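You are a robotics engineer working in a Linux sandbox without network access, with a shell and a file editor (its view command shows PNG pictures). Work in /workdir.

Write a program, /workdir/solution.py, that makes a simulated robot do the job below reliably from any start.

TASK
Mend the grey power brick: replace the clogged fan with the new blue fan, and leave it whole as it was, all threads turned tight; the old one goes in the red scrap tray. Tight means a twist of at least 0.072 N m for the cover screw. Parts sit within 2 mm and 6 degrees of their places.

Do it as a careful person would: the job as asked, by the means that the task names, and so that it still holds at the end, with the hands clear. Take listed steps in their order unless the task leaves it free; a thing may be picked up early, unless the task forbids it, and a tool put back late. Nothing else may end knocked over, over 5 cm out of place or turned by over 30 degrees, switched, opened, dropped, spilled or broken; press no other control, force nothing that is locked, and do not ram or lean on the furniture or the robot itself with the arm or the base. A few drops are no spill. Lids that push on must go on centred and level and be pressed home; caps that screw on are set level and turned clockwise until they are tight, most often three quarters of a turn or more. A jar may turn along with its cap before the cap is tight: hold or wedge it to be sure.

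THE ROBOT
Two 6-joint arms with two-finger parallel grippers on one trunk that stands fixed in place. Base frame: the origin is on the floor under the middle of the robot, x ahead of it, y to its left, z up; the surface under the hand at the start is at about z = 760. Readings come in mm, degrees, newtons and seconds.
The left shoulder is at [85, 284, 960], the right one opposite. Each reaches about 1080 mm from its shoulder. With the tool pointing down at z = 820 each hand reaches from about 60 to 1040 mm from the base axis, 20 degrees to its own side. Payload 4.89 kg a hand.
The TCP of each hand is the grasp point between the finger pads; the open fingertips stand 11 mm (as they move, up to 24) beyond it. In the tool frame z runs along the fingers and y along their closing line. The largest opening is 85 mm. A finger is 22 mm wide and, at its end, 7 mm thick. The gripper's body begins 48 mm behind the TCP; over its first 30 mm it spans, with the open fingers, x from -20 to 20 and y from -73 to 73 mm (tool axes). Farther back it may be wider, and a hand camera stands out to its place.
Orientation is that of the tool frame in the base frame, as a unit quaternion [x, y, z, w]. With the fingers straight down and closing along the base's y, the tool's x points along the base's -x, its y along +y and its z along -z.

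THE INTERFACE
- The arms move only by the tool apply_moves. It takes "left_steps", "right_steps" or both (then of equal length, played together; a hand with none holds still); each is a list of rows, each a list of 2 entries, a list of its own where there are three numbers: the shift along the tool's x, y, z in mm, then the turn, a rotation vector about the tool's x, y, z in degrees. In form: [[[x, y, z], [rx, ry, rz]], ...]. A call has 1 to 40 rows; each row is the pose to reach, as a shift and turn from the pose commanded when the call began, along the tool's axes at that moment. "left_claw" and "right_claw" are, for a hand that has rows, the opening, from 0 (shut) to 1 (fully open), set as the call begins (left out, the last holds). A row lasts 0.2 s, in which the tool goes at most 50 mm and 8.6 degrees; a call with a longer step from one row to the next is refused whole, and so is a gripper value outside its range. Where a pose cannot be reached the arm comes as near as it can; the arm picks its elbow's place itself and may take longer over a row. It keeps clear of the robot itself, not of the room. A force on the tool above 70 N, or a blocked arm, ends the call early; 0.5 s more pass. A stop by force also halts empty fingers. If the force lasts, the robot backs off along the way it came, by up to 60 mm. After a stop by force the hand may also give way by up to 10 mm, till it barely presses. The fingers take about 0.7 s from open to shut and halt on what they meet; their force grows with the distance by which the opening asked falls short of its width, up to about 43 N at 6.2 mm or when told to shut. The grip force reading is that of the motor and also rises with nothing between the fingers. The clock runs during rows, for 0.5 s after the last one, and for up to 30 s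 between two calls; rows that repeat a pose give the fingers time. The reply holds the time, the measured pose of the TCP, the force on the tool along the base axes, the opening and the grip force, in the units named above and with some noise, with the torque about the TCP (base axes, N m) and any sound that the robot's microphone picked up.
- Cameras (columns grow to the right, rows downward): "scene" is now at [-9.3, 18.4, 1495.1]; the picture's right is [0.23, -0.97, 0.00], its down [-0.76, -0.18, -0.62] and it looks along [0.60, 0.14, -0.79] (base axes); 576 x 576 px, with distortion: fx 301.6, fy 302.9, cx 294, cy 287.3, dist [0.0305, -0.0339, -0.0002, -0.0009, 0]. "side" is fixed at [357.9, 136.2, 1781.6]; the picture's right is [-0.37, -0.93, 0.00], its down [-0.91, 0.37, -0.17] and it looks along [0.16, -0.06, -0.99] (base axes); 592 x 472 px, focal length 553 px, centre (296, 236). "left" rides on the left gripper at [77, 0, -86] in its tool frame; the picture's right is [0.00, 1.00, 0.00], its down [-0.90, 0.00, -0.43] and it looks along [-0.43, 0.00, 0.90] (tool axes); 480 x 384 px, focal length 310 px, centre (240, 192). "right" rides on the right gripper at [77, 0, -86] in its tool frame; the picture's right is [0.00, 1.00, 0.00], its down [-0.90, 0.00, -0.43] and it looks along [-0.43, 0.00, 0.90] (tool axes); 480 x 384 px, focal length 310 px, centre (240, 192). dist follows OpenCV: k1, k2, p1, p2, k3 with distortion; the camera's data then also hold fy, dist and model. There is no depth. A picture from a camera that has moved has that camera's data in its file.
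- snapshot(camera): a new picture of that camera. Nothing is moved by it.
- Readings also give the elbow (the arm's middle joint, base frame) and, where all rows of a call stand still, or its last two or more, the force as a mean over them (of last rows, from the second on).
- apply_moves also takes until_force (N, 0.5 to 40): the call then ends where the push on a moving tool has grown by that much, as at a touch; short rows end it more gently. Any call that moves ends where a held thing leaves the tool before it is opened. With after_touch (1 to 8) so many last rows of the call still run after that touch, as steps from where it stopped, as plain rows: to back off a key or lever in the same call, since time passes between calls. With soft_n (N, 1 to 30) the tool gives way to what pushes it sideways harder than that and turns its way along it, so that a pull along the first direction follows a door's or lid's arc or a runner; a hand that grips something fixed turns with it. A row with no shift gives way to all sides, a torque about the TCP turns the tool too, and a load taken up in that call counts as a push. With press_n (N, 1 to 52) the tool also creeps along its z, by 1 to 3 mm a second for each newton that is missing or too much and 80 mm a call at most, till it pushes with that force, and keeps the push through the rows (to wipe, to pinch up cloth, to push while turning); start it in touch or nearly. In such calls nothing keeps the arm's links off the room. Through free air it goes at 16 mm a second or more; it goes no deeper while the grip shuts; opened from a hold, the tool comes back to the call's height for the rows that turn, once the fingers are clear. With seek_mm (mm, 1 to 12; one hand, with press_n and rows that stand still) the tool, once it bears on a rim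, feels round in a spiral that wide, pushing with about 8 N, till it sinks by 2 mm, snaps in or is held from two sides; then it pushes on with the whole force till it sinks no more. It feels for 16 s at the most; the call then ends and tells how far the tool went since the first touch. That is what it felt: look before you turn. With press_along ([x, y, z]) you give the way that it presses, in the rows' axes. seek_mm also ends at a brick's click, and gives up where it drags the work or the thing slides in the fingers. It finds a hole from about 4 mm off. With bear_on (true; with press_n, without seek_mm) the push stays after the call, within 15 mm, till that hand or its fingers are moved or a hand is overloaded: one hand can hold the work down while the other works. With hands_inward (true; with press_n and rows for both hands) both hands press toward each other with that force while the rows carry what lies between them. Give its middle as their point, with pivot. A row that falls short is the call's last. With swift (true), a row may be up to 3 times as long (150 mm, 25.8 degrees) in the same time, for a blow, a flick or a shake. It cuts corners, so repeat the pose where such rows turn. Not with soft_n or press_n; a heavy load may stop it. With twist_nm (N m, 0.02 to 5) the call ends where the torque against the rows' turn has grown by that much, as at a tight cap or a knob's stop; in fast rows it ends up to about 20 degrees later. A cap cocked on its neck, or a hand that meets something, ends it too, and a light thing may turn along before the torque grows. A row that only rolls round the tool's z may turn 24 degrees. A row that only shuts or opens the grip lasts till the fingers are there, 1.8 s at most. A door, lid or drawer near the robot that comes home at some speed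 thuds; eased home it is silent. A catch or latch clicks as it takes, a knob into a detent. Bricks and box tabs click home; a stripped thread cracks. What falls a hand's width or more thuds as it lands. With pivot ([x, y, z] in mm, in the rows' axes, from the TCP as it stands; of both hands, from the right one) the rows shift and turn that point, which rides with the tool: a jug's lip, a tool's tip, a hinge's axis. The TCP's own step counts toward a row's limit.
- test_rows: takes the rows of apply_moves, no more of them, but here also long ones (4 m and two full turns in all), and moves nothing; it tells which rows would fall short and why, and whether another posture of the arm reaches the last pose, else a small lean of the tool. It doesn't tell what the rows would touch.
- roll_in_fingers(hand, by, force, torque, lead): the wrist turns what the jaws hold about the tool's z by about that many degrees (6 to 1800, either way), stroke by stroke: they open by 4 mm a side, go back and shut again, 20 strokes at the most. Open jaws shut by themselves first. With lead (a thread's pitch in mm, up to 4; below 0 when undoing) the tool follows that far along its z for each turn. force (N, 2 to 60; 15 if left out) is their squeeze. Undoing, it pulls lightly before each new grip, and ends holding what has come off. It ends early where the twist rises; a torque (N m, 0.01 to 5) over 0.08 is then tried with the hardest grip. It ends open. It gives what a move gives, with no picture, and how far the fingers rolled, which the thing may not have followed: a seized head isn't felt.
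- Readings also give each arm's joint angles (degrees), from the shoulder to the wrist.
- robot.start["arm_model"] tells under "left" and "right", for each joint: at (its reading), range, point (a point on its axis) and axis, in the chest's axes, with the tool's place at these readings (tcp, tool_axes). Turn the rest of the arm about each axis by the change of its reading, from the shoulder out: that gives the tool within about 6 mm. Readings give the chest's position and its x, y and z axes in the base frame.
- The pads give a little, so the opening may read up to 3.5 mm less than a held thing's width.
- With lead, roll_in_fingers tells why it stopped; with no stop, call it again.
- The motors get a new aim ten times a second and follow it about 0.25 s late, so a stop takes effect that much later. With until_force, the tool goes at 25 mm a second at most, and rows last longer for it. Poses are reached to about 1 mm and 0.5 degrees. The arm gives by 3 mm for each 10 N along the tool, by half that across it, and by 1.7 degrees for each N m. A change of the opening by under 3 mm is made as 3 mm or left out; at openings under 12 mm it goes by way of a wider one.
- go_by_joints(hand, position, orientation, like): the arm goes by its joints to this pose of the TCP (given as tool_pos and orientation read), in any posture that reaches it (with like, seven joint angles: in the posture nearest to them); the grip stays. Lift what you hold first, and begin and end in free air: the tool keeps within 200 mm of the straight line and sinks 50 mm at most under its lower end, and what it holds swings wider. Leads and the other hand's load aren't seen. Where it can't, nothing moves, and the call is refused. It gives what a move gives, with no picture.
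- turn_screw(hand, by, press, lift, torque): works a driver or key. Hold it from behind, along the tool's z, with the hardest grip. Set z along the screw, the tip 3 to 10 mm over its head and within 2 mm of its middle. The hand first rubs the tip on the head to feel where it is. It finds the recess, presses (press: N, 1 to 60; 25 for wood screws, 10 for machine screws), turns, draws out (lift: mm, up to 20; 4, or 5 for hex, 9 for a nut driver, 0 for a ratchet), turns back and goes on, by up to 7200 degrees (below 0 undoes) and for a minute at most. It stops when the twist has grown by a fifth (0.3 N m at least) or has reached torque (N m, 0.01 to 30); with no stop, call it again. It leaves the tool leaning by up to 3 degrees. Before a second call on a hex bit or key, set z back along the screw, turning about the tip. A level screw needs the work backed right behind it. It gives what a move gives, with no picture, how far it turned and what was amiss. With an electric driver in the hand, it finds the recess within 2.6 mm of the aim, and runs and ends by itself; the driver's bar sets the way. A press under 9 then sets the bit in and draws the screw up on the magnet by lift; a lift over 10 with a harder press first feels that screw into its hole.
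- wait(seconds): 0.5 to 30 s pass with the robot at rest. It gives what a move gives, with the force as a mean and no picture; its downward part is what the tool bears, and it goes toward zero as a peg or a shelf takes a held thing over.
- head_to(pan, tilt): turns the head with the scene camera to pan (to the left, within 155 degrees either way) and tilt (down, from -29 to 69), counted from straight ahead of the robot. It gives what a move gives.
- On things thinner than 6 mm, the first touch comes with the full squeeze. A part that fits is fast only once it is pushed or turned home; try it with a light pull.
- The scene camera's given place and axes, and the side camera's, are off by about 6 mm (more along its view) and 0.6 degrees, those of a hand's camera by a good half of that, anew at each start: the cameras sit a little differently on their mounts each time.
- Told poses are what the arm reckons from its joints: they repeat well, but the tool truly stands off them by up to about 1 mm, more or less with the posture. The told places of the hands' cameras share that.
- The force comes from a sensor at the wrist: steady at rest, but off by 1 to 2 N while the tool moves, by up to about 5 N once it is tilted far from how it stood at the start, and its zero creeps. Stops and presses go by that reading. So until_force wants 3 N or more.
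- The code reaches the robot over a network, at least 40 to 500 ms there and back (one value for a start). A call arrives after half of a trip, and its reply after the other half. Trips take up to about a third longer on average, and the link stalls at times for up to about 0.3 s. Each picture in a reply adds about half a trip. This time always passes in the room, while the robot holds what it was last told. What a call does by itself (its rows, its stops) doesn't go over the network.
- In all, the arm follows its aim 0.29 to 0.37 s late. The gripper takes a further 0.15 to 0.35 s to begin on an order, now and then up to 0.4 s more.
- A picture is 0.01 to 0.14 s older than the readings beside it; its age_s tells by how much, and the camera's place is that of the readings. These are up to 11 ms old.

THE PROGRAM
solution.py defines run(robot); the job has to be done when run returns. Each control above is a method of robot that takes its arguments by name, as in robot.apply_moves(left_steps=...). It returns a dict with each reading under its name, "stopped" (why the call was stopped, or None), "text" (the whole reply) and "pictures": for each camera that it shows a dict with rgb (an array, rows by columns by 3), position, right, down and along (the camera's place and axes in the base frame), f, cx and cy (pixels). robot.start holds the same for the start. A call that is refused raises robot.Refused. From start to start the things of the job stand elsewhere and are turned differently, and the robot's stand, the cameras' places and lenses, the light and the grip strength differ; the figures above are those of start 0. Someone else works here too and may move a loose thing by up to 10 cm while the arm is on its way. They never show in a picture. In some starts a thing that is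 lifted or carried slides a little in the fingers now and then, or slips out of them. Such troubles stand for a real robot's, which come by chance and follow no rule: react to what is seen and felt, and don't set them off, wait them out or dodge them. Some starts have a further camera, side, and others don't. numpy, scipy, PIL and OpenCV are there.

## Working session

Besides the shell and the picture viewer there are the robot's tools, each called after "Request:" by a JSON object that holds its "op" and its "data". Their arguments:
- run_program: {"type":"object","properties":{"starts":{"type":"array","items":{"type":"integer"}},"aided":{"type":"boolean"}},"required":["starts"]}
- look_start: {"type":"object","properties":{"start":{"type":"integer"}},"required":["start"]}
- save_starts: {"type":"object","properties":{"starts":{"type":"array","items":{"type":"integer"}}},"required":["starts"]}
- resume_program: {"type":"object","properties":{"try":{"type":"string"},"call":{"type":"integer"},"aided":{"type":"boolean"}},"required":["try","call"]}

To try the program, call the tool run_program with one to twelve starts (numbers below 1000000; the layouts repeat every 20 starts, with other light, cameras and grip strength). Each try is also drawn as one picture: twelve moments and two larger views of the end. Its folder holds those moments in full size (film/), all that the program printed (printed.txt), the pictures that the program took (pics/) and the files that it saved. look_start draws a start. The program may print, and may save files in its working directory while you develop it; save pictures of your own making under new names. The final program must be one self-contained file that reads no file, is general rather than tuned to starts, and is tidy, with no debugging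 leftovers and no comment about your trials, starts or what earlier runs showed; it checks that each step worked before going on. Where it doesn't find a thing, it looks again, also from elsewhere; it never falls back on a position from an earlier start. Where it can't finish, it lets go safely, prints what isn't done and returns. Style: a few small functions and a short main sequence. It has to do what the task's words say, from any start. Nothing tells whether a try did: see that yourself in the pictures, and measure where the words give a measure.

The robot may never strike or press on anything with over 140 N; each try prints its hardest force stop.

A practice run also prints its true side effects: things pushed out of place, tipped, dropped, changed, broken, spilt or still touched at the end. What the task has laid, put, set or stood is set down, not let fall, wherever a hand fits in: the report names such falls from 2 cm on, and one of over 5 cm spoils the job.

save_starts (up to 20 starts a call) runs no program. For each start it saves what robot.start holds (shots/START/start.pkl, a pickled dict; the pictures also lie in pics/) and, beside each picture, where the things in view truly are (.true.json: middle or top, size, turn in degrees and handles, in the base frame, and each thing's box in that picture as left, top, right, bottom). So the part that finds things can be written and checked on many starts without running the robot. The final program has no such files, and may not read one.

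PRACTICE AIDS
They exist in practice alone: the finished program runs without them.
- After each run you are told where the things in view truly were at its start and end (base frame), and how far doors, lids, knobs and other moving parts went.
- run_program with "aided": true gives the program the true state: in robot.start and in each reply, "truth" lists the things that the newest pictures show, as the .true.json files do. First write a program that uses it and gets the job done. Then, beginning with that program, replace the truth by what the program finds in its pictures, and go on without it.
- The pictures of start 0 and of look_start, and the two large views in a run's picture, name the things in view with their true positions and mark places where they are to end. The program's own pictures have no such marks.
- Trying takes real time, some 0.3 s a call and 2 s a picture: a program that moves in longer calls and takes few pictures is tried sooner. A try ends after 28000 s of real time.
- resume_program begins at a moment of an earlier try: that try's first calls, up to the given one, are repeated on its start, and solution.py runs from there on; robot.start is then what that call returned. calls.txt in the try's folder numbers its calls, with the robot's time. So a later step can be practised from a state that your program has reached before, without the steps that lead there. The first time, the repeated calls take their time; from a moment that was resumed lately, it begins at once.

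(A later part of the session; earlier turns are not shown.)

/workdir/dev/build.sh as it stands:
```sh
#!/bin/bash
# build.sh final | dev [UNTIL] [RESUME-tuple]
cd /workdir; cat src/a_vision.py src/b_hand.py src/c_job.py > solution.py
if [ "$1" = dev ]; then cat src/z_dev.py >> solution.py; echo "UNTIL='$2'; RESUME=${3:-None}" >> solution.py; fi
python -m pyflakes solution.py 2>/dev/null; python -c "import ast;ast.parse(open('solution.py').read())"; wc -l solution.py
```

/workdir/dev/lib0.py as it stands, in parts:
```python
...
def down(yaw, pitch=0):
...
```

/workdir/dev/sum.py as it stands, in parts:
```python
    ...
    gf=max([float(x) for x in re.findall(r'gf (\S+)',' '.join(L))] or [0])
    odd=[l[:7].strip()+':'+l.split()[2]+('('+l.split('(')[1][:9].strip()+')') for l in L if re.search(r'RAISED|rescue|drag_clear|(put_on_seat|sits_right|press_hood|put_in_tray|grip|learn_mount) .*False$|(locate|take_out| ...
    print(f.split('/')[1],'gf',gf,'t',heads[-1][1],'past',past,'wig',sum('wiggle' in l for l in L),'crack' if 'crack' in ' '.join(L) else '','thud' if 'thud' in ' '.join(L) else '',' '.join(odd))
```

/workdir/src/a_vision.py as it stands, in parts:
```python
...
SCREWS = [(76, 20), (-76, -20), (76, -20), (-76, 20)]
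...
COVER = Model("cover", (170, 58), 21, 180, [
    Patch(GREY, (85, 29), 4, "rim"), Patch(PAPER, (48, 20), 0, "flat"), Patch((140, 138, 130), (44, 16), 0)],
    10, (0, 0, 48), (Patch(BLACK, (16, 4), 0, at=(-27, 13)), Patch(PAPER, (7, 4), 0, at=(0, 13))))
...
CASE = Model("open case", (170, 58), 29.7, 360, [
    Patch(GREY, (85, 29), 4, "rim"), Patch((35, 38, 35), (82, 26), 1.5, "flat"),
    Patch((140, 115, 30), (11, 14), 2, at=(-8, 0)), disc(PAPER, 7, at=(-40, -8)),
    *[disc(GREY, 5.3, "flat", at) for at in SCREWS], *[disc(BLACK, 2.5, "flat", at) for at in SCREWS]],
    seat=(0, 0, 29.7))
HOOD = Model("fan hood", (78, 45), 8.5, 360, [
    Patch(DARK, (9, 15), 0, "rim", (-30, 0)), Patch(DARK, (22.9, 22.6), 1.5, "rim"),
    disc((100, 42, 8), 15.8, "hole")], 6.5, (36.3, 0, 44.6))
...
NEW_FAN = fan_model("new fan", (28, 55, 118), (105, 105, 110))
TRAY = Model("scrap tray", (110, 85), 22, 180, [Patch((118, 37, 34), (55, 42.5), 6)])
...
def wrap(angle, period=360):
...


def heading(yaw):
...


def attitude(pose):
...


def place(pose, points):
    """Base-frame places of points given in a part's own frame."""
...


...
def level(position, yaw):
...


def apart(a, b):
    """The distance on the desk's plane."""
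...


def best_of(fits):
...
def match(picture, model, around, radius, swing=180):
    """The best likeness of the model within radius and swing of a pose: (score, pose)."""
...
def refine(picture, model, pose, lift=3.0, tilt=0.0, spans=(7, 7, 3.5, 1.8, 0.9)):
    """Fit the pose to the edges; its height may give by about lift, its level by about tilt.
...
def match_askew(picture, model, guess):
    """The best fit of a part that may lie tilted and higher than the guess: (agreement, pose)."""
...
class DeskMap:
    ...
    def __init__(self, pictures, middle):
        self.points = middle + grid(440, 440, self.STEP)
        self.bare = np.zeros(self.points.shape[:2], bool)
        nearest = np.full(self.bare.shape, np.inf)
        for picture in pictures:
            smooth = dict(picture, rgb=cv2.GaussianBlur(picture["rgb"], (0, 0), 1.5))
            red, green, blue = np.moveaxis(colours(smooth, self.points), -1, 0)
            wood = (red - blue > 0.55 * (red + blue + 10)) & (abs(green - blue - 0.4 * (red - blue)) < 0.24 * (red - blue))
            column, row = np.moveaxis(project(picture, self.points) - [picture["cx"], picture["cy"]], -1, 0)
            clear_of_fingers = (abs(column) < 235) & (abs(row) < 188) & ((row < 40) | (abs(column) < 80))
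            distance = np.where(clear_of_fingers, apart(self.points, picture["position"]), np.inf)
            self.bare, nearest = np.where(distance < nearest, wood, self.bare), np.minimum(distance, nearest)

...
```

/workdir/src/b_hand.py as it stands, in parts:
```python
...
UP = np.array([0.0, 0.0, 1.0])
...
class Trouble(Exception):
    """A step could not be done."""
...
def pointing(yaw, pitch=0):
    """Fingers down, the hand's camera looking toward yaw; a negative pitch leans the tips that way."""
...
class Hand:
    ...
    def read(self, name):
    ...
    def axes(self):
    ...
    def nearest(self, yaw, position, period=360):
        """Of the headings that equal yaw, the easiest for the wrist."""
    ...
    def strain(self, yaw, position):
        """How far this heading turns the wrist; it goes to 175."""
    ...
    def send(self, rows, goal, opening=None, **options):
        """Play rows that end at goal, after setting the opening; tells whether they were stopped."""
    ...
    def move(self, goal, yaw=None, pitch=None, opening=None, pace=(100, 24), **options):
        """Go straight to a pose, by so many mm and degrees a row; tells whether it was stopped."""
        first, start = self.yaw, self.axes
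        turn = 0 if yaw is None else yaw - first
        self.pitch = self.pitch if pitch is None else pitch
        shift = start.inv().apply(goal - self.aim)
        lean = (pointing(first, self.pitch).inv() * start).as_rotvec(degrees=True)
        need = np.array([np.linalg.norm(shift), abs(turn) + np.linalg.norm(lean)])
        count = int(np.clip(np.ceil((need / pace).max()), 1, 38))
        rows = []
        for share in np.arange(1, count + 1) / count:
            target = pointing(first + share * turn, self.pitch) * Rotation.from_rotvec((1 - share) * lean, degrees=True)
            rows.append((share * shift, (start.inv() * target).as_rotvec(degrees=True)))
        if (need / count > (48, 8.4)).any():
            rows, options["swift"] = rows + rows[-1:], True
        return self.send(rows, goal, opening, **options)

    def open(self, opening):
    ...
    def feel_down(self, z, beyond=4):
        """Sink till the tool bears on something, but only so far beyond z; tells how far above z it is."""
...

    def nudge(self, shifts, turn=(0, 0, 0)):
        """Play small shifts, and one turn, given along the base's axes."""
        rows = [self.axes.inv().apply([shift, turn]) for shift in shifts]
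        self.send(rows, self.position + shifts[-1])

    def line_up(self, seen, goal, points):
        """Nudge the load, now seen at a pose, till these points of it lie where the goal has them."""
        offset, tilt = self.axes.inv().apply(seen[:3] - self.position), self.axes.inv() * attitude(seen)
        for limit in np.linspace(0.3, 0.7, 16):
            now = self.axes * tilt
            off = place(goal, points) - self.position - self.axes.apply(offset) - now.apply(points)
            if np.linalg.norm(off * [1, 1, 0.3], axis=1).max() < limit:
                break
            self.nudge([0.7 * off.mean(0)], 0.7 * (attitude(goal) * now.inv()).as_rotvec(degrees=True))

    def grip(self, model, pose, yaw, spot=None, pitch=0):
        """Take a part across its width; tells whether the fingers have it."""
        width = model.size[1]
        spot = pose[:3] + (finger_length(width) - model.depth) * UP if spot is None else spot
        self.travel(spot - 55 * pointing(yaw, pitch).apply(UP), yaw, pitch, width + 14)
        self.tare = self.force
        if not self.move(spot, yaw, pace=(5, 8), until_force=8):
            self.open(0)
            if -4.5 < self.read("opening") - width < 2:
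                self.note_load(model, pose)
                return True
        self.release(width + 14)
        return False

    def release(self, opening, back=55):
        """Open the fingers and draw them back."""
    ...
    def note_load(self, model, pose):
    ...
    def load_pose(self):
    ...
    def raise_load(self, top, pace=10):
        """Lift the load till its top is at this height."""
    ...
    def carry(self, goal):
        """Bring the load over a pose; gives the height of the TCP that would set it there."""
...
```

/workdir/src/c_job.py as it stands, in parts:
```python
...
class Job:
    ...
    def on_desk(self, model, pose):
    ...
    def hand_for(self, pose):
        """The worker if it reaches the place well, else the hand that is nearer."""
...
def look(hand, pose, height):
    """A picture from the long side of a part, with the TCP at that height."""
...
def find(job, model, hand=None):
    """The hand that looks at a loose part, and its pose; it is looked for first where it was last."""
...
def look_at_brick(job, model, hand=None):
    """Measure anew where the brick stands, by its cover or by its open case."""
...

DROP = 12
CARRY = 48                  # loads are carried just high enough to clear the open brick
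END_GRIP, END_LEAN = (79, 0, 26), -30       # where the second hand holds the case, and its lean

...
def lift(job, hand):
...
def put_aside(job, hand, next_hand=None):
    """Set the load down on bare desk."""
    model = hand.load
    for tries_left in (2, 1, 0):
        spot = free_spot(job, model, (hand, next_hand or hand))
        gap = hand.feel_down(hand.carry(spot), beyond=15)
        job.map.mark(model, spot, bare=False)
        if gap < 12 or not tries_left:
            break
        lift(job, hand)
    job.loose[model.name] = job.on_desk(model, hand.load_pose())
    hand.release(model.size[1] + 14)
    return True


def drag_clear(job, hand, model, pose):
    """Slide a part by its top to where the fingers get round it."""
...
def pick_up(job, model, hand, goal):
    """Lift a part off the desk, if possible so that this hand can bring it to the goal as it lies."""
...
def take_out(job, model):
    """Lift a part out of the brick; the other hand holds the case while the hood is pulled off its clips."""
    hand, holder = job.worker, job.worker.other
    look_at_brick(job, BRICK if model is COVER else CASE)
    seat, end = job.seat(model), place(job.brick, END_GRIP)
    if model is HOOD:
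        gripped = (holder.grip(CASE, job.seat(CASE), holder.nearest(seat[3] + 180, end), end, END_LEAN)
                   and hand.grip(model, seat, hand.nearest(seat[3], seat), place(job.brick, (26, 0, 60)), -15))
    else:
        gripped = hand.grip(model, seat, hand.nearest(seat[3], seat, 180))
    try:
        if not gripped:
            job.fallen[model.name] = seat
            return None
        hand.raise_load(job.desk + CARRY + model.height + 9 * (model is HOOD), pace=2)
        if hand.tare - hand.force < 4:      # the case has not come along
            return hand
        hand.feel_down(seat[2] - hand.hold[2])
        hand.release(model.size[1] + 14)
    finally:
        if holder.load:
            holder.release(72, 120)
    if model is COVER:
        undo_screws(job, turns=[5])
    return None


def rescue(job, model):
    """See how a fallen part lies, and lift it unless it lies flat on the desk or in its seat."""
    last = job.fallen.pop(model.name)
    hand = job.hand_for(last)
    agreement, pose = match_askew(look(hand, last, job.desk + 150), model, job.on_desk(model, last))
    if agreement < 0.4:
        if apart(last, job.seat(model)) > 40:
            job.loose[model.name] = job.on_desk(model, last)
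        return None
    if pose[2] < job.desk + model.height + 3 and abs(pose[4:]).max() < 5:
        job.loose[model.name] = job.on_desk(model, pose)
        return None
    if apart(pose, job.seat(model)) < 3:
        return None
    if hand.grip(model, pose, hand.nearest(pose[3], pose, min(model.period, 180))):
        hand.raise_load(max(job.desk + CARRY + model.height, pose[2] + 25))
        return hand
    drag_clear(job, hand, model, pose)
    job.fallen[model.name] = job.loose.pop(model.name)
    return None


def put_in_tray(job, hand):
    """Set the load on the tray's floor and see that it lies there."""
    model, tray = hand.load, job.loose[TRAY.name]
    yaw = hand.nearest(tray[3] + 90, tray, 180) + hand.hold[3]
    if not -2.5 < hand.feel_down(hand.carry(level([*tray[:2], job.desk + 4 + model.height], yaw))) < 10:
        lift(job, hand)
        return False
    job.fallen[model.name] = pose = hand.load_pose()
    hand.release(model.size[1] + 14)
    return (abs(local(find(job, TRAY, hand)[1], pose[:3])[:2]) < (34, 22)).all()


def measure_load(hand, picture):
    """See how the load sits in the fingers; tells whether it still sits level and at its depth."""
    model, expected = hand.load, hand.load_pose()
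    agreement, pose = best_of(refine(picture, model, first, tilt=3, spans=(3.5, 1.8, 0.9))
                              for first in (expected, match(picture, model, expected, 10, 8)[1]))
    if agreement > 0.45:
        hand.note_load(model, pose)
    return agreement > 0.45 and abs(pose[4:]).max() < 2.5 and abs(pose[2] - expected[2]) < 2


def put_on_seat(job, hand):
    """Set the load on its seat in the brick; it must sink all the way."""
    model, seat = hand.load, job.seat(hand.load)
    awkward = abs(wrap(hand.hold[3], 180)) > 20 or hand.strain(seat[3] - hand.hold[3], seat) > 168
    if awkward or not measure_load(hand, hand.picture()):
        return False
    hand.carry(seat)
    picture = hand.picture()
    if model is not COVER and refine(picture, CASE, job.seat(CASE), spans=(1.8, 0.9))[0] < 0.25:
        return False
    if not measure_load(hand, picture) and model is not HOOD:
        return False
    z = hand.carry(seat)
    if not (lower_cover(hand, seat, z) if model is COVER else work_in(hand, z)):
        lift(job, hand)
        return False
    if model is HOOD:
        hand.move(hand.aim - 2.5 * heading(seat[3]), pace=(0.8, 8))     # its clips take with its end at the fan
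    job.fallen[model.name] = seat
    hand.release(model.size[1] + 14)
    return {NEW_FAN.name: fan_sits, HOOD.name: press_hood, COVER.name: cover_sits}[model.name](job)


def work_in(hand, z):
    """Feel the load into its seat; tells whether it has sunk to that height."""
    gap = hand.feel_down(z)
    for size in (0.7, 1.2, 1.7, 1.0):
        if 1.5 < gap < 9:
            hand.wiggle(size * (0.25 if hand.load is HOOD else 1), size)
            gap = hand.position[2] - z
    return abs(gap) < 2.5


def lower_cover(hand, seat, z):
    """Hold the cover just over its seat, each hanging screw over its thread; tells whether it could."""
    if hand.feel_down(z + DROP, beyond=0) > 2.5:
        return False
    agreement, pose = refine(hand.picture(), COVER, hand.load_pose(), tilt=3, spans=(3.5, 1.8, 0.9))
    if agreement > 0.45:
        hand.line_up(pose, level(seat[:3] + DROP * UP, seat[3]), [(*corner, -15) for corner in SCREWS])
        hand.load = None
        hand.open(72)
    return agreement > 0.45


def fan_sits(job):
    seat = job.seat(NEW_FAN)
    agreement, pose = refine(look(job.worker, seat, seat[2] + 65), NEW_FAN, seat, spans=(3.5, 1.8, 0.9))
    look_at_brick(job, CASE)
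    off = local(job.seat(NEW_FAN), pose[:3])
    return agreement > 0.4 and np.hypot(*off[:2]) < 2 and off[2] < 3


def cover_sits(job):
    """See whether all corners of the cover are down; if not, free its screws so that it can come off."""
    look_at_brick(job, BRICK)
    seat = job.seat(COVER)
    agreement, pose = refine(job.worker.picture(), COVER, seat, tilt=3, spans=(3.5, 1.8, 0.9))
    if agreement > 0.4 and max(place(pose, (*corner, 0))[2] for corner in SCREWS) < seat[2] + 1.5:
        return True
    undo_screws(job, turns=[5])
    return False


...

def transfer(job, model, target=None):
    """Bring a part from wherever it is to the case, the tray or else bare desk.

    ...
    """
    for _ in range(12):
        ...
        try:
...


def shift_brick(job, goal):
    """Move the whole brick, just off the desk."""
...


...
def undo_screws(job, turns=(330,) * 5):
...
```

```bash
cd /workdir; python - <<'E'
p='src/b_hand.py'; s=open(p).read()
a=s.index('    def nudge('); b=s.index('    def grip(')
s=s[:a]+'''    def line_up(self, seen, goal, points):
        """Nudge the load, just seen at a pose, till these points of it lie where the goal has them."""
        offset, tilt = self.axes.inv().apply(seen[:3] - self.position), self.axes.inv() * attitude(seen)
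        for limit in np.linspace(0.3, 0.7, 16):
            now = self.axes * tilt
            off = place(goal, points) - self.position - self.axes.apply(offset) - now.apply(points)
            if np.linalg.norm(off * [1, 1, 0.3], axis=1).max() < limit:
                break
            step = 0.7 * np.array([off.mean(0), (attitude(goal) * now.inv()).as_rotvec(degrees=True)])
            self.send([self.axes.inv().apply(step)], self.position + step[0])

'''+s[b:]
open(p,'w').write(s)

p='src/c_job.py'; s=open(p).read()
s=s.replace("DROP = 12\n","")
s=s.replace('''END_GRIP, END_LEAN =''','''HOVER = 15                  # the cover is let go this far over its seat: held, it jolts as its screws take
END_GRIP, END_LEAN =''')
a=s.index('def measure_load'); b=s.index('def work_in')
s=s[:a]+'''def measure_load(hand, picture):
    """The load's pose, if it is seen to sit level and at its depth in the fingers."""
    model, expected = hand.load, hand.load_pose()
    agreement, pose = best_of(refine(picture, model, first, tilt=3, spans=(3.5, 1.8, 0.9))
                              for first in (expected, match(picture, model, expected, 10, 8)[1]))
    if agreement < 0.45:
        return None
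    hand.note_load(model, pose)
    return pose if abs(pose[4:]).max() < 2.5 and abs(pose[2] - expected[2]) < 2 else None


def put_on_seat(job, hand):
    """Set the load on its seat in the brick; tells whether it sits there."""
    model, seat = hand.load, job.seat(hand.load)
    awkward = abs(wrap(hand.hold[3], 180)) > 20 or hand.strain(seat[3] - hand.hold[3], seat) > 168
    if awkward or measure_load(hand, hand.picture()) is None:
        return False
    hand.carry(seat)
    picture = hand.picture()
    if model is not COVER and refine(picture, CASE, job.seat(CASE), spans=(1.8, 0.9))[0] < 0.25:
        return False
    pose = measure_load(hand, picture)
    if pose is None and model is not HOOD:
        return False
    if model is COVER:
        hand.line_up(pose, level(seat[:3] + HOVER * UP, seat[3]), [(*corner, -15) for corner in SCREWS])
    elif not work_in(hand, hand.carry(seat)):
        lift(job, hand)
        return False
    if model is HOOD:       # its clips take with its end against the fan
        hand.move(hand.aim - 2.5 * heading(seat[3]), pace=(0.8, 8))
    job.fallen[model.name] = seat
    hand.release(model.size[1] + 14)
    return {NEW_FAN.name: fan_sits, HOOD.name: press_hood, COVER.name: cover_sits}[model.name](job)


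'''+s[b:]
a=s.index('def lower_cover'); b=s.index('def fan_sits')
s=s[:a]+s[b:]
s=s.replace('''    """See whether all corners of the cover are down; if not, free its screws so that it can come off."""''','''    """See whether all corners of the cover are down."""''')
s=s.replace('''    if agreement > 0.4 and max(place(pose, (*corner, 0))[2] for corner in SCREWS) < seat[2] + 1.5:
        return True
    undo_screws(job, turns=[5])
    return False
''','''    return agreement > 0.4 and max(place(pose, (*corner, 0))[2] for corner in SCREWS) < seat[2] + 1.5
''')
s=s.replace('''        hand.feel_down(seat[2] - hand.hold[2])
        hand.release(model.size[1] + 14)
    finally:
        if holder.load:
            holder.release(72, 120)
    if model is COVER:
        undo_screws(job, turns=[5])
    return None
''','''        hand.feel_down(seat[2] - hand.hold[2] + HOVER * (model is COVER))
        hand.release(model.size[1] + 14)
    finally:
        if holder.load:
            holder.release(72, 120)
    job.fallen[model.name] = seat
    return None
''')
s=s.replace('''        if not gripped:
            job.fallen[model.name] = seat
            return None
        hand.raise_load(job.desk + CARRY + model.height + 9 * (model is HOOD), pace=2)
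        if hand.tare - hand.force < 4:      # the case has not come along
            return hand
        hand.feel_down(seat[2] - hand.hold[2] + HOVER * (model is COVER))
        hand.release(model.size[1] + 14)
''','''        if gripped:
            hand.raise_load(job.desk + CARRY + model.height + 9 * (model is HOOD), pace=2)
            if hand.tare - hand.force < 4:      # the case has not come along
                return hand
            hand.feel_down(seat[2] - hand.hold[2] + HOVER * (model is COVER))
            hand.release(model.size[1] + 14)
''')
a=s.index('def rescue'); b=s.index('def put_in_tray')
s=s[:a]+'''def rescue(job, model):
    """See how a fallen part lies, and lift it unless it lies flat on the desk or in its seat."""
    last, seat = job.fallen.pop(model.name), job.seat(model)
    hand = job.hand_for(last)
    agreement, pose = match_askew(look(hand, last, job.desk + 150), model, job.on_desk(model, last))
    if agreement < 0.4:
        if apart(last, seat) > 40:
            job.loose[model.name] = job.on_desk(model, last)
    elif pose[2] < job.desk + model.height + 3 and abs(pose[4:]).max() < 5:
        job.loose[model.name] = job.on_desk(model, pose)
        if apart(pose, last) < 3:       # it has not moved, so the fingers may have had no room
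            drag_clear(job, hand, model, job.loose[model.name])
    elif apart(pose, seat) < (7 if model is COVER else 3):
        if model is COVER:              # its screws will have caught their threads
            undo_screws(job, turns=[5])
    elif hand.grip(model, pose, hand.nearest(pose[3], pose, min(model.period, 180))):
        hand.raise_load(max(job.desk + CARRY + model.height, pose[2] + 25))
        return hand
    else:
        drag_clear(job, hand, model, pose)
        job.fallen[model.name] = job.loose.pop(model.name)
    return None


'''+s[b:]
a=s.index('def transfer'); b=s.index('def shift_brick')
s=s[:a]+'''def try_transfer(job, model, target):
    """Take a part from the desk or the brick and bring it on; tells whether it has reached its target."""
    hand, goal, loose = job.worker, job.seat(model), model.name in job.loose
    if target is TRAY:
        hand, goal = find(job, TRAY)
    elif target is CASE and loose:
        look_at_brick(job, CASE)
    taker = pick_up(job, model, hand, goal) if loose else take_out(job, model)
    hand.heard = ""
    if taker is hand and target is TRAY and put_in_tray(job, hand):
        return True
    if taker is hand and target is CASE and loose and put_on_seat(job, hand):
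        return True
    if taker and taker.load:
        put_aside(job, taker, hand)
        return target is None
    return False


def transfer(job, model, target=None):
    """Bring a part from wherever it is to the case, the tray or else bare desk.

    It goes by way of the desk where one grip does not do, and is fetched again if it slips.
    """
    for _ in range(12):
        try:
            if model.name in job.fallen:
                if taker := rescue(job, model):
                    put_aside(job, taker, job.worker)
            elif try_transfer(job, model, target):
                job.fallen.pop(model.name, None)
                return
        except Slipped as slip:
            job.fallen[model.name] = slip.args[0]
    raise Trouble(f"the {model.name} could not be put in place")


'''+s[b:]
s=s.replace('''    hand.release(model.size[1] + 14)
    return True


def drag_clear''','''    hand.release(model.size[1] + 14)


def drag_clear''')
open(p,'w').write(s)
p='dev/sum.py'; s=open(p).read()
s=s.replace("sits_right","fan_sits|cover_sits")
open(p,'w').write(s)
E
python --version; dev/build.sh dev; awk 'length>118{print FILENAME": "FNR": "length}' src/[abc]*.py; grep -n -B2 -A22 '^def take_out' src/c_job.py
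```

```text
Python 3.13.15
1237 solution.py
src/a_vision.py: 333: 123
src/b_hand.py: 119: 120
232-
233-
234:def take_out(job, model):
235-    """Lift a part out of the brick; the other hand holds the case while the hood is pulled off its clips."""
236-    hand, holder = job.worker, job.worker.other
237-    look_at_brick(job, BRICK if model is COVER else CASE)
238-    seat, end = job.seat(model), place(job.brick, END_GRIP)
239-    if model is HOOD:
240-        gripped = (holder.grip(CASE, job.seat(CASE), holder.nearest(seat[3] + 180, end), end, END_LEAN)
241-                   and hand.grip(model, seat, hand.nearest(seat[3], seat), place(job.brick, (26, 0, 60)), -15))
242-    else:
243-        gripped = hand.grip(model, seat, hand.nearest(seat[3], seat, 180))
244-    try:
245-        if gripped:
246-            hand.raise_load(job.desk + CARRY + model.height + 9 * (model is HOOD), pace=2)
247-            if hand.tare - hand.force < 4:      # the case has not come along
248-                return hand
249-            hand.feel_down(seat[2] - hand.hold[2] + HOVER * (model is COVER))
250-            hand.release(model.size[1] + 14)
251-    finally:
252-        if holder.load:
253-            holder.release(72, 120)
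254-    job.fallen[model.name] = seat
255-    return None
256-
```

```bash
cd /workdir; python - <<'E'
p='src/c_job.py'; s=open(p).read()
s=s.replace("(7 if model is COVER else 3)","(12 if model is COVER else 3)")
open(p,'w').write(s)
p='src/a_vision.py'; s=open(p).read()
s=s.replace('''            wood = (red - blue > 0.55 * (red + blue + 10)) & (abs(green - blue - 0.4 * (red - blue)) < 0.24 * (red - blue))
''','''            warmth = red - blue
            wood = (warmth > 0.55 * (red + blue + 10)) & (abs(green - blue - 0.4 * warmth) < 0.24 * warmth)
''')
open(p,'w').write(s)
p='src/b_hand.py'; s=open(p).read()
s=s.replace('''            target = pointing(first + share * turn, self.pitch) * Rotation.from_rotvec((1 - share) * lean, degrees=True)
''','''            lean_left = Rotation.from_rotvec((1 - share) * lean, degrees=True)
            target = pointing(first + share * turn, self.pitch) * lean_left
''')
open(p,'w').write(s)
E
dev/build.sh dev
```

```text
1239 solution.py
```

Request:
{"op": "run_program", "data": {"starts": [100,102,104,106,108,110,113,115,117,119]}}

```text
start 100: the program ran to its end; ended at 1026 s after 372 calls; force stops 0; side effects: none; picture: runs/060_start100/film.png
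truly, at the start (base frame, mm): grey power brick middle [759.0, 216.0, 777.0], turned -137.0 degrees; new blue fan middle [681.0, 106.0, 765.0], turned 23.0 degrees; brick cover middle [759.0, 216.0, 797.0], turned -137.0 degrees; cover screw middle [801.0, 282.0, 799.0], turned -137.0 degrees; cover screw middle [828.0, 253.0, 799.0], turned -137.0 degrees; cover screw middle [690.0, 178.0, 799.0], turned -137.0 degrees; cover screw middle [718.0, 149.0, 799.0], turned -137.0 degrees; scrap top [387.0, -52.0, 764.0], turned -138.0 degrees; laptop power button middle [725.0, -90.0, 769.0], slid to -0.0 (shut 0.0, open 2.0); red scrap tray middle [387.0, -52.0, 771.0], turned -138.0 degrees; cross screwdriver middle [563.0, 175.0, 775.0], turned -149.0 degrees; cleaning cloth middle [552.0, -272.0, 761.0], its own corners [[540.0, -159.0, 761.0], [442.0, -281.0, 761.0], [563.0, -382.0, 761.0], [661.0, -259.0, 761.0]], 100% lying open; laptop lid middle [878.0, -167.0, 881.0], turned to 108.1 degrees (shut 0.0, open 125.0); laptop middle [885.0, -21.0, 768.0], turned 177.0 degrees; pen middle [647.0, -364.0, 765.0], turned -127.0 degrees
truly, at the end (base frame, mm): grey power brick middle [760.0, 221.0, 777.0], turned -140.0 degrees; new blue fan middle [734.0, 199.0, 795.0], turned -140.0 degrees; brick cover middle [760.0, 221.0, 797.0], turned -140.0 degrees; cover screw middle [806.0, 285.0, 799.0], turned 64.0 degrees; cover screw middle [831.0, 255.0, 799.0], turned 77.0 degrees; cover screw middle [689.0, 188.0, 799.0], turned 50.0 degrees; cover screw middle [715.0, 157.0, 799.0], turned 43.0 degrees; clogged fan middle [385.0, -52.0, 769.0], turned 134.0 degrees; scrap top [387.0, -52.0, 764.0], turned -138.0 degrees; parts dish middle [902.0, 173.0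, 770.0], turned -135.0 degrees; cross screwdriver middle [563.0, 175.0, 775.0], turned -149.0 degrees; laptop middle [885.0, -21.0, 768.0], turned 177.0 degrees; base cover middle [1147.0, 241.0, 800.0], turned -139.0 degrees; power brick middle [1143.0, 237.0, 780.0], turned -139.0 degrees; kitchen scale tare button middle [438.0, -756.0, 719.0], slid to -0.0 (shut 0.0, open 2.0); yellow cloth middle [1014.0, 523.0, 774.0], its own corners [[1072.0, 565.0, 761.0], [989.0, 553.0, 761.0], [920.0, 435.0, 761.0], [1122.0, 512.0, 761.0]], 26% lying open
truly, parts that move: laptop power button slides from 0 (shut) to 2 (open) mm: -0 at the start, -0 to -0 on the way, -0 at the end; laptop lid turns from 0 (shut) to 125 (open) degrees: 108.1 at the start, 108.1 to 108.1 on the way, 108.1 at the end; kitchen scale tare button slides from 0 (shut) to 2 (open) mm: -0 at the start, -0 to -0 on the way, -0 at the end; blower rotor turns from 0 (shut) to 360 (open) degrees: -0 at the start, -0 to -0 on the way, -0 at the end
done 1022.0 real 1941

start 102: the program ran to its end; ended at 993 s after 419 calls; force stops 0; side effects: none; picture: runs/060_start102/film.png
truly, at the start (base frame, mm): grey power brick middle [867.0, 87.0, 777.0], turned -92.0 degrees; new blue fan middle [773.0, -10.0, 765.0], turned -68.0 degrees; brick cover middle [867.0, 87.0, 797.0], turned -92.0 degrees; cover screw middle [850.0, 164.0, 799.0], turned -92.0 degrees; cover screw middle [890.0, 163.0, 799.0], turned -92.0 degrees; cover screw middle [844.0, 12.0, 799.0], turned -92.0 degrees; cover screw middle [884.0, 11.0, 799.0], turned -92.0 degrees; scrap top [772.0, -166.0, 764.0], turned -103.0 degrees; red scrap tray middle [772.0, -166.0, 771.0], turned -103.0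 degrees; cross screwdriver middle [761.0, 152.0, 775.0], turned -79.0 degrees
truly, at the end (base frame, mm): grey power brick middle [867.0, 88.0, 777.0], turned -92.0 degrees; new blue fan middle [866.0, 53.0, 795.0], turned -92.0 degrees; brick cover middle [867.0, 88.0, 797.0], turned -92.0 degrees; cover screw middle [849.0, 164.0, 799.0], turned 117.0 degrees; cover screw middle [889.0, 163.0, 799.0], turned 114.0 degrees; cover screw middle [845.0, 12.0, 799.0], turned 107.0 degrees; cover screw middle [885.0, 11.0, 799.0], turned 108.0 degrees; clogged fan middle [773.0, -163.0, 769.0], turned 169.0 degrees; scrap top [772.0, -166.0, 764.0], turned -103.0 degrees; cross screwdriver middle [761.0, 152.0, 775.0], turned -79.0 degrees; laptop power button middle [1077.0, 49.0, 769.0], slid to -0.0 (shut 0.0, open 2.0); red scrap tray middle [772.0, -166.0, 771.0], turned -103.0 degrees; parts dish middle [1015.0, 360.0, 770.0], turned -90.0 degrees; laptop middle [1141.0, 211.0, 768.0], turned -138.0 degrees; laptop lid middle [1238.0, 103.0, 881.0], turned to 108.1 degrees (shut 0.0, open 125.0)
truly, parts that move: laptop power button slides from 0 (shut) to 2 (open) mm: -0 at the start, -0 to -0 on the way, -0 at the end; laptop lid turns from 0 (shut) to 125 (open) degrees: 108.1 at the start, 108.1 to 108.1 on the way, 108.1 at the end
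done 989.9 real 1881

start 104: the program ran to its end; ended at 1068 s after 428 calls; force stops 0; side effects: none; picture: runs/060_start104/film.png
truly, at the start (base frame, mm): grey power brick middle [865.0, 138.0, 777.0], turned -101.0 degrees; new blue fan middle [851.0, -44.0, 765.0], turned 31.0 degrees; brick cover middle [865.0, 138.0, 797.0], turned -101.0 degrees; cover screw middle [860.0, 216.0, 799.0], turned -101.0 degrees; cover screw middle [832.0, 67.0, 799.0], turned -101.0 degrees; cover screw middle [871.0, 60.0, 799.0], turned -101.0 degrees; scrap top [793.0, -221.0, 764.0], turned -70.0 degrees; red scrap tray middle [793.0, -221.0, 771.0], turned -70.0 degrees; cross screwdriver middle [733.0, -28.0, 775.0], turned -96.0 degrees
truly, at the end (base frame, mm): grey power brick middle [865.0, 135.0, 777.0], turned -103.0 degrees; new blue fan middle [857.0, 101.0, 795.0], turned -102.0 degrees; brick cover middle [865.0, 135.0, 797.0], turned -103.0 degrees; cover screw middle [862.0, 214.0, 799.0], turned 112.0 degrees; cover screw middle [901.0, 205.0, 799.0], turned 108.0 degrees; cover screw middle [828.0, 66.0, 799.0], turned 109.0 degrees; cover screw middle [867.0, 57.0, 799.0], turned 76.0 degrees; clogged fan middle [789.0, -225.0, 769.0], turned -162.0 degrees; scrap top [793.0, -221.0, 764.0], turned -70.0 degrees; parts dish middle [1015.0, 260.0, 770.0], turned -90.0 degrees; cross screwdriver middle [733.0, -28.0, 775.0], turned -96.0 degrees; laptop middle [1141.0, 111.0, 768.0], turned -138.0 degrees; laptop lid middle [1238.0, 3.0, 881.0], turned to 108.1 degrees (shut 0.0, open 125.0); base cover middle [1141.0, 481.0, 800.0], turned -94.0 degrees
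truly, parts that move: laptop power button slides from 0 (shut) to 2 (open) mm: -0 at the start, -0 to -0 on the way, -0 at the end; laptop lid turns from 0 (shut) to 125 (open) degrees: 108.1 at the start, 108.1 to 108.1 on the way, 108.1 at the end; blower rotor turns from 0 (shut) to 360 (open) degrees: -0 at the start, -0 to -0 on the way, -0 at the end
done 1063.5 real 1754

start 106: the program ran to its end; ended at 882 s after 365 calls; force stops 0; side effects: none; picture: runs/060_start106/film.png
truly, at the start (base frame, mm): grey power brick middle [766.0, 213.0, 777.0], turned -135.0 degrees; new blue fan middle [562.0, 24.0, 765.0], turned 148.0 degrees; brick cover middle [766.0, 213.0, 797.0], turned -135.0 degrees; cover screw middle [806.0, 281.0, 799.0], turned -135.0 degrees; cover screw middle [834.0, 253.0, 799.0], turned -135.0 degrees; cover screw middle [698.0, 174.0, 799.0], turned -135.0 degrees; cover screw middle [726.0, 146.0, 799.0], turned -135.0 degrees; scrap top [444.0, -111.0, 764.0], turned -101.0 degrees; red scrap tray middle [444.0, -111.0, 771.0], turned -101.0 degrees; laptop power button middle [761.0, -126.0, 769.0], slid to -0.0 (shut 0.0, open 2.0); cross screwdriver middle [593.0, 150.0, 775.0], turned -138.0 degrees; cleaning cloth middle [588.0, -308.0, 761.0], its own corners [[576.0, -194.0, 761.0], [477.0, -317.0, 761.0], [598.0, -417.0, 761.0], [697.0, -294.0, 761.0]], 100% lying open; laptop lid middle [913.0, -202.0, 881.0], turned to 108.1 degrees (shut 0.0, open 125.0)
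truly, at the end (base frame, mm): grey power brick middle [762.0, 212.0, 777.0], turned -135.0 degrees; new blue fan middle [737.0, 187.0, 795.0], turned -135.0 degrees; brick cover middle [762.0, 212.0, 797.0], turned -135.0 degrees; cover screw middle [801.0, 280.0, 799.0], turned 66.0 degrees; cover screw middle [830.0, 252.0, 799.0], turned 57.0 degrees; cover screw middle [694.0, 172.0, 799.0], turned 52.0 degrees; cover screw middle [723.0, 144.0, 799.0], turned 50.0 degrees; clogged fan middle [442.0, -111.0, 769.0], turned 169.0 degrees; scrap top [444.0, -111.0, 764.0], turned -101.0 degrees; parts dish middle [937.0, 138.0, 770.0], turned -135.0 degrees; cross screwdriver middle [593.0, 150.0, 775.0], turned -138.0 degrees; yellow cloth middle [1049.0, 488.0, 774.0], its own corners [[1107.0, 529.0, 761.0], [1024.0, 518.0, 761.0], [955.0, 399.0, 761.0], [1157.0, 477.0, 761.0]], 26% lying open; laptop middle [921.0, -56.0, 768.0], turned 177.0 degrees; base cover middle [1183.0, 206.0, 800.0], turned -138.0 degrees; kitchen scale tare button middle [473.0, -791.0, 719.0], slid to -0.0 (shut 0.0, open 2.0)
truly, parts that move: laptop power button slides from 0 (shut) to 2 (open) mm: -0 at the start, -0 to -0 on the way, -0 at the end; laptop lid turns from 0 (shut) to 125 (open) degrees: 108.1 at the start, 108.1 to 108.1 on the way, 108.1 at the end; kitchen scale tare button slides from 0 (shut) to 2 (open) mm: -0 at the start, -0 to -0 on the way, -0 at the end; blower rotor turns from 0 (shut) to 360 (open) degrees: -0 at the start, -0 to -0 on the way, -0 at the end
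done 878.9 real 1673

start 108: the program ran to its end; ended at 861 s after 372 calls; force stops 0; side effects: none; picture: runs/060_start108/film.png
truly, at the start (base frame, mm): grey power brick middle [697.0, 204.0, 777.0], turned -155.0 degrees; new blue fan middle [558.0, 110.0, 765.0], turned -110.0 degrees; brick cover middle [697.0, 204.0, 797.0], turned -155.0 degrees; cover screw middle [757.0, 254.0, 799.0], turned -155.0 degrees; cover screw middle [774.0, 218.0, 799.0], turned -155.0 degrees; cover screw middle [620.0, 189.0, 799.0], turned -155.0 degrees; cover screw middle [637.0, 153.0, 799.0], turned -155.0 degrees; scrap top [459.0, 33.0, 764.0], turned -36.0 degrees; red scrap tray middle [459.0, 33.0, 771.0], turned -36.0 degrees; laptop power button middle [761.0, -55.0, 769.0], slid to -0.0 (shut 0.0, open 2.0); cleaning cloth middle [588.0, -237.0, 761.0], its own corners [[576.0, -123.0, 761.0], [477.0, -246.0, 761.0], [598.0, -347.0, 761.0], [697.0, -224.0, 761.0]], 100% lying open; cross screwdriver middle [548.0, 196.0, 775.0], turned -132.0 degrees; laptop lid middle [913.0, -131.0, 881.0], turned to 108.1 degrees (shut 0.0, open 125.0); pen middle [682.0, -329.0, 765.0], turned -127.0 degrees
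truly, at the end (base frame, mm): grey power brick middle [703.0, 205.0, 777.0], turned -157.0 degrees; new blue fan middle [671.0, 192.0, 795.0], turned -157.0 degrees; brick cover middle [704.0, 205.0, 797.0], turned -157.0 degrees; cover screw middle [766.0, 253.0, 799.0], turned 57.0 degrees; cover screw middle [781.0, 217.0, 799.0], turned 49.0 degrees; cover screw middle [626.0, 194.0, 799.0], turned 55.0 degrees; cover screw middle [641.0, 157.0, 799.0], turned 47.0 degrees; clogged fan middle [458.0, 32.0, 769.0], turned -128.0 degrees; scrap top [459.0, 33.0, 764.0], turned -36.0 degrees; parts dish middle [937.0, 209.0, 770.0], turned -135.0 degrees; cross screwdriver middle [548.0, 196.0, 775.0], turned -132.0 degrees; laptop middle [920.0, 14.0, 768.0], turned 177.0 degrees; laptop lid middle [913.0, -131.0, 881.0], turned to 108.1 degrees (shut 0.0, open 125.0); kitchen scale tare button middle [473.0, -721.0, 719.0], slid to -0.0 (shut 0.0, open 2.0)
truly, parts that move: laptop power button slides from 0 (shut) to 2 (open) mm: -0 at the start, -0 to -0 on the way, -0 at the end; laptop lid turns from 0 (shut) to 125 (open) degrees: 108.1 at the start, 108.1 to 108.1 on the way, 108.1 at the end; kitchen scale tare button slides from 0 (shut) to 2 (open) mm: -0 at the start, -0 to -0 on the way, -0 at the end
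done 858.0 real 1654

start 110: the program ran to its end; ended at 891 s after 364 calls; force stops 0; side effects: none; picture: runs/060_start110/film.png
truly, at the start (base frame, mm): grey power brick middle [669.0, 67.0, 777.0], turned -150.0 degrees; new blue fan middle [777.0, 273.0, 765.0], turned -29.0 degrees; brick cover middle [669.0, 67.0, 797.0], turned -150.0 degrees; cover screw middle [593.0, 47.0, 799.0], turned -150.0 degrees; cover screw middle [614.0, 12.0, 799.0], turned -150.0 degrees; scrap top [399.0, -59.0, 764.0], turned -104.0 degrees; laptop power button middle [761.0, -126.0, 769.0], slid to -0.0 (shut 0.0, open 2.0); laptop lid middle [913.0, -202.0, 881.0], turned to 108.1 degrees (shut 0.0, open 125.0); cleaning cloth middle [588.0, -308.0, 761.0], its own corners [[576.0, -194.0, 761.0], [477.0, -317.0, 761.0], [598.0, -417.0, 761.0], [697.0, -294.0, 761.0]], 100% lying open; cross screwdriver middle [543.0, 88.0, 775.0], turned -139.0 degrees; pen middle [682.0, -400.0, 765.0], turned -127.0 degrees; stapler arm middle [784.0, -418.0, 801.0], turned to -0.0 degrees (shut 0.0, open 9.0); laptop middle [920.0, -57.0, 768.0], turned 177.0 degrees; stapler middle [785.0, -417.0, 776.0], turned -123.0 degrees; red scrap tray middle [399.0, -59.0, 771.0], turned -104.0 degrees
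truly, at the end (base frame, mm): grey power brick middle [667.0, 67.0, 777.0], turned -149.0 degrees; new blue fan middle [638.0, 49.0, 795.0], turned -149.0 degrees; brick cover middle [667.0, 67.0, 797.0], turned -149.0 degrees; cover screw middle [722.0, 123.0, 799.0], turned 65.0 degrees; cover screw middle [743.0, 89.0, 799.0], turned 49.0 degrees; cover screw middle [592.0, 45.0, 799.0], turned 15.0 degrees; cover screw middle [612.0, 11.0, 799.0], turned 35.0 degrees; clogged fan middle [397.0, -62.0, 769.0], turned 164.0 degrees; scrap top [399.0, -59.0, 764.0], turned -104.0 degrees; cross screwdriver middle [543.0, 88.0, 775.0], turned -139.0 degrees; parts dish middle [937.0, 138.0, 770.0], turned -135.0 degrees; laptop power button middle [761.0, -126.0, 769.0], slid to -0.0 (shut 0.0, open 2.0); laptop middle [920.0, -57.0, 768.0], turned 177.0 degrees; laptop lid middle [913.0, -202.0, 881.0], turned to 108.1 degrees (shut 0.0, open 125.0); kitchen scale tare button middle [473.0, -791.0, 719.0], slid to -0.0 (shut 0.0, open 2.0)
truly, parts that move: laptop power button slides from 0 (shut) to 2 (open) mm: -0 at the start, -0 to -0 on the way, -0 at the end; laptop lid turns from 0 (shut) to 125 (open) degrees: 108.1 at the start, 108.1 to 108.1 on the way, 108.1 at the end; stapler arm turns from 0 (shut) to 9 (open) degrees: -0 at the start, -0 to -0 on the way, -0 at the end; kitchen scale tare button slides from 0 (shut) to 2 (open) mm: -0 at the start, -0 to -0 on the way, -0 at the end
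done 887.3 real 1688

start 113: the program ran to its end; ended at 976 s after 423 calls; force stops 0; side effects: none; picture: runs/060_start113/film.png
truly, at the start (base frame, mm): grey power brick middle [850.0, 194.0, 777.0], turned -100.0 degrees; new blue fan middle [879.0, -49.0, 765.0], turned 88.0 degrees; brick cover middle [850.0, 194.0, 797.0], turned -100.0 degrees; scrap top [790.0, -270.0, 764.0], turned -96.0 degrees; red scrap tray middle [790.0, -270.0, 771.0], turned -96.0 degrees; cross screwdriver middle [783.0, -57.0, 775.0], turned -110.0 degrees
truly, at the end (base frame, mm): grey power brick middle [851.0, 195.0, 777.0], turned -102.0 degrees; new blue fan middle [844.0, 161.0, 795.0], turned -101.0 degrees; brick cover middle [851.0, 195.0, 797.0], turned -101.0 degrees; cover screw middle [847.0, 274.0, 799.0], turned 103.0 degrees; cover screw middle [886.0, 266.0, 799.0], turned 97.0 degrees; cover screw middle [816.0, 125.0, 799.0], turned 104.0 degrees; cover screw middle [855.0, 117.0, 799.0], turned 103.0 degrees; clogged fan middle [790.0, -266.0, 769.0], turned 175.0 degrees; scrap top [790.0, -270.0, 764.0], turned -96.0 degrees; parts dish middle [1015.0, 260.0, 770.0], turned -90.0 degrees; laptop middle [1141.0, 111.0, 768.0], turned -138.0 degrees; base cover middle [1141.0, 481.0, 800.0], turned -94.0 degrees; yellow cloth middle [847.0, 586.0, 774.0], its own corners [[859.0, 657.0, 761.0], [808.0, 590.0, 761.0], [843.0, 458.0, 761.0], [931.0, 655.0, 761.0]], 26% lying open; cross screwdriver middle [783.0, -57.0, 775.0], turned -110.0 degrees; power brick middle [1141.0, 475.0, 780.0], turned -94.0 degrees
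truly, parts that move: laptop lid turns from 0 (shut) to 125 (open) degrees: 108.1 at the start, 108.1 to 108.1 on the way, 108.1 at the end; blower rotor turns from 0 (shut) to 360 (open) degrees: -0 at the start, -0 to -0 on the way, -0 at the end; laptop power button slides from 0 (shut) to 2 (open) mm: -0 at the start, -0 to -0 on the way, -0 at the end
done 972.6 real 1823

start 115: the program ran to its end; ended at 958 s after 389 calls; force stops 0; side effects: none; picture: runs/060_start115/film.png
truly, at the start (base frame, mm): grey power brick middle [624.0, 100.0, 777.0], turned -140.0 degrees; new blue fan middle [454.0, 133.0, 765.0], turned -141.0 degrees; brick cover middle [624.0, 100.0, 797.0], turned -140.0 degrees; cover screw middle [695.0, 133.0, 799.0], turned -140.0 degrees; cover screw middle [578.0, 36.0, 799.0], turned -140.0 degrees; scrap top [379.0, 28.0, 764.0], turned -143.0 degrees; cleaning cloth middle [588.0, -237.0, 761.0], its own corners [[576.0, -123.0, 761.0], [477.0, -246.0, 761.0], [598.0, -347.0, 761.0], [697.0, -224.0, 761.0]], 100% lying open; pen middle [682.0, -329.0, 765.0], turned -127.0 degrees; laptop power button middle [761.0, -55.0, 769.0], slid to -0.0 (shut 0.0, open 2.0); cross screwdriver middle [607.0, 219.0, 775.0], turned -148.0 degrees; stapler arm middle [784.0, -348.0, 801.0], turned to -0.0 degrees (shut 0.0, open 9.0); laptop lid middle [913.0, -131.0, 881.0], turned to 108.1 degrees (shut 0.0, open 125.0); stapler middle [785.0, -346.0, 776.0], turned -123.0 degrees; red scrap tray middle [379.0, 28.0, 771.0], turned -143.0 degrees; laptop middle [920.0, 14.0, 768.0], turned 177.0 degrees
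truly, at the end (base frame, mm): grey power brick middle [619.0, 103.0, 777.0], turned -146.0 degrees; new blue fan middle [590.0, 84.0, 795.0], turned -147.0 degrees; brick cover middle [619.0, 103.0, 797.0], turned -146.0 degrees; cover screw middle [671.0, 162.0, 799.0], turned 55.0 degrees; cover screw middle [693.0, 129.0, 799.0], turned 45.0 degrees; cover screw middle [545.0, 77.0, 799.0], turned 63.0 degrees; cover screw middle [567.0, 44.0, 799.0], turned 64.0 degrees; clogged fan middle [377.0, 31.0, 769.0], turned 129.0 degrees; scrap top [379.0, 28.0, 764.0], turned -143.0 degrees; cross screwdriver middle [607.0, 219.0, 775.0], turned -148.0 degrees; laptop power button middle [761.0, -55.0, 769.0], slid to -0.0 (shut 0.0, open 2.0); laptop middle [920.0, 14.0, 768.0], turned 177.0 degrees; laptop lid middle [913.0, -131.0, 881.0], turned to 108.1 degrees (shut 0.0, open 125.0); parts dish middle [937.0, 209.0, 770.0], turned -135.0 degrees; kitchen scale tare button middle [473.0, -721.0, 719.0], slid to -0.0 (shut 0.0, open 2.0); red scrap tray middle [379.0, 28.0, 771.0], turned -143.0 degrees
truly, parts that move: laptop power button slides from 0 (shut) to 2 (open) mm: -0 at the start, -0 to -0 on the way, -0 at the end; stapler arm turns from 0 (shut) to 9 (open) degrees: -0 at the start, -0 to -0 on the way, -0 at the end; laptop lid turns from 0 (shut) to 125 (open) degrees: 108.1 at the start, 108.1 to 108.1 on the way, 108.1 at the end; kitchen scale tare button slides from 0 (shut) to 2 (open) mm: -0 at the start, -0 to -0 on the way, -0 at the end
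done 954.1 real 1771

start 117: the program ran to its end; ended at 1066 s after 442 calls; force stops 0; side effects: none; picture: runs/060_start117/film.png
truly, at the start (base frame, mm): grey power brick middle [885.0, 120.0, 777.0], turned -90.0 degrees; new blue fan middle [888.0, -78.0, 765.0], turned -66.0 degrees; brick cover middle [885.0, 120.0, 797.0], turned -90.0 degrees; cover screw middle [865.0, 196.0, 799.0], turned -90.0 degrees; cover screw middle [905.0, 196.0, 799.0], turned -90.0 degrees; cover screw middle [866.0, 44.0, 799.0], turned -90.0 degrees; cover screw middle [906.0, 44.0, 799.0], turned -90.0 degrees; scrap top [790.0, -194.0, 764.0], turned 65.0 degrees; red scrap tray middle [790.0, -194.0, 771.0], turned 65.0 degrees; yellow cloth middle [847.0, 586.0, 774.0], its own corners [[859.0, 657.0, 761.0], [808.0, 590.0, 761.0], [843.0, 458.0, 761.0], [931.0, 655.0, 761.0]], 26% lying open; cross screwdriver middle [782.0, 7.0, 775.0], turned -93.0 degrees
truly, at the end (base frame, mm): grey power brick middle [886.0, 120.0, 777.0], turned -90.0 degrees; new blue fan middle [886.0, 85.0, 795.0], turned -89.0 degrees; brick cover middle [886.0, 120.0, 797.0], turned -90.0 degrees; cover screw middle [865.0, 196.0, 799.0], turned 121.0 degrees; cover screw middle [905.0, 196.0, 799.0], turned 105.0 degrees; cover screw middle [866.0, 44.0, 799.0], turned 108.0 degrees; cover screw middle [906.0, 44.0, 799.0], turned 111.0 degrees; clogged fan middle [789.0, -195.0, 769.0], turned -23.0 degrees; scrap top [790.0, -194.0, 764.0], turned 65.0 degrees; cross screwdriver middle [782.0, 7.0, 775.0], turned -93.0 degrees; parts dish middle [1015.0, 260.0, 770.0], turned -90.0 degrees; laptop middle [1141.0, 111.0, 768.0], turned -138.0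 degrees; laptop lid middle [1238.0, 3.0, 881.0], turned to 108.1 degrees (shut 0.0, open 125.0); red scrap tray middle [790.0, -194.0, 771.0], turned 65.0 degrees
truly, parts that move: laptop power button slides from 0 (shut) to 2 (open) mm: -0 at the start, -0 to -0 on the way, -0 at the end; laptop lid turns from 0 (shut) to 125 (open) degrees: 108.1 at the start, 108.1 to 108.1 on the way, 108.1 at the end; stapler arm turns from 0 (shut) to 9 (open) degrees: -0 at the start, -0 to -0 on the way, -0 at the end; blower rotor turns from 0 (shut) to 360 (open) degrees: -0 at the start, -0 to -0 on the way, -0 at the end
done 1062.2 real 1928

start 119: the program ran to its end; ended at 920 s after 399 calls; force stops 0; side effects: none; picture: runs/060_start119/film.png
truly, at the start (base frame, mm): grey power brick middle [361.0, 653.0, 777.0], turned -81.0 degrees; new blue fan middle [435.0, 496.0, 765.0], turned 174.0 degrees; brick cover middle [361.0, 653.0, 797.0], turned -81.0 degrees; cover screw middle [329.0, 724.0, 799.0], turned -81.0 degrees; cover screw middle [369.0, 731.0, 799.0], turned -81.0 degrees; scrap top [337.0, 194.0, 764.0], turned -59.0 degrees; cleaning cloth middle [633.0, 98.0, 761.0], its own corners [[544.0, 170.0, 761.0], [561.0, 13.0, 761.0], [718.0, 28.0, 761.0], [701.0, 184.0, 761.0]], 100% lying open; pen middle [765.0, 100.0, 765.0], turned -82.0 degrees; yellow cloth middle [397.0, 986.0, 774.0], its own corners [[409.0, 1057.0, 761.0], [358.0, 990.0, 761.0], [393.0, 858.0, 761.0], [481.0, 1055.0, 761.0]], 26% lying open; red scrap tray middle [337.0, 194.0, 771.0], turned -59.0 degrees; laptop power button middle [627.0, 349.0, 769.0], slid to -0.0 (shut 0.0, open 2.0); stapler arm middle [850.0, 158.0, 801.0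], turned to -0.0 degrees (shut 0.0, open 9.0); stapler middle [850.0, 160.0, 776.0], turned -78.0 degrees; laptop lid middle [788.0, 403.0, 881.0], turned to 108.1 degrees (shut 0.0, open 125.0)
truly, at the end (base frame, mm): grey power brick middle [362.0, 653.0, 777.0], turned -81.0 degrees; new blue fan middle [368.0, 619.0, 795.0], turned -81.0 degrees; brick cover middle [362.0, 653.0, 797.0], turned -81.0 degrees; cover screw middle [330.0, 725.0, 799.0], turned 132.0 degrees; cover screw middle [370.0, 731.0, 799.0], turned 123.0 degrees; cover screw middle [354.0, 575.0, 799.0], turned 114.0 degrees; cover screw middle [394.0, 581.0, 799.0], turned 112.0 degrees; clogged fan middle [334.0, 195.0, 769.0], turned -150.0 degrees; scrap top [337.0, 194.0, 764.0], turned -59.0 degrees; parts dish middle [565.0, 660.0, 770.0], turned -90.0 degrees; cross screwdriver middle [277.0, 411.0, 775.0], turned -88.0 degrees; yellow cloth middle [397.0, 986.0, 774.0], its own corners [[409.0, 1057.0, 761.0], [358.0, 990.0, 761.0], [393.0, 858.0, 761.0], [481.0, 1055.0, 761.0]], 26% lying open; laptop middle [691.0, 511.0, 768.0], turned -138.0 degrees
truly, parts that move: laptop power button slides from 0 (shut) to 2 (open) mm: -0 at the start, -0 to -0 on the way, -0 at the end; stapler arm turns from 0 (shut) to 9 (open) degrees: -0 at the start, -0 to -0 on the way, -0 at the end; laptop lid turns from 0 (shut) to 125 (open) degrees: 108.1 at the start, 108.1 to 108.1 on the way, 108.1 at the end; blower rotor turns from 0 (shut) to 360 (open) degrees: -0 at the start, -0 to -0 on the way, -0 at the end
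done 916.7 real 1704
```

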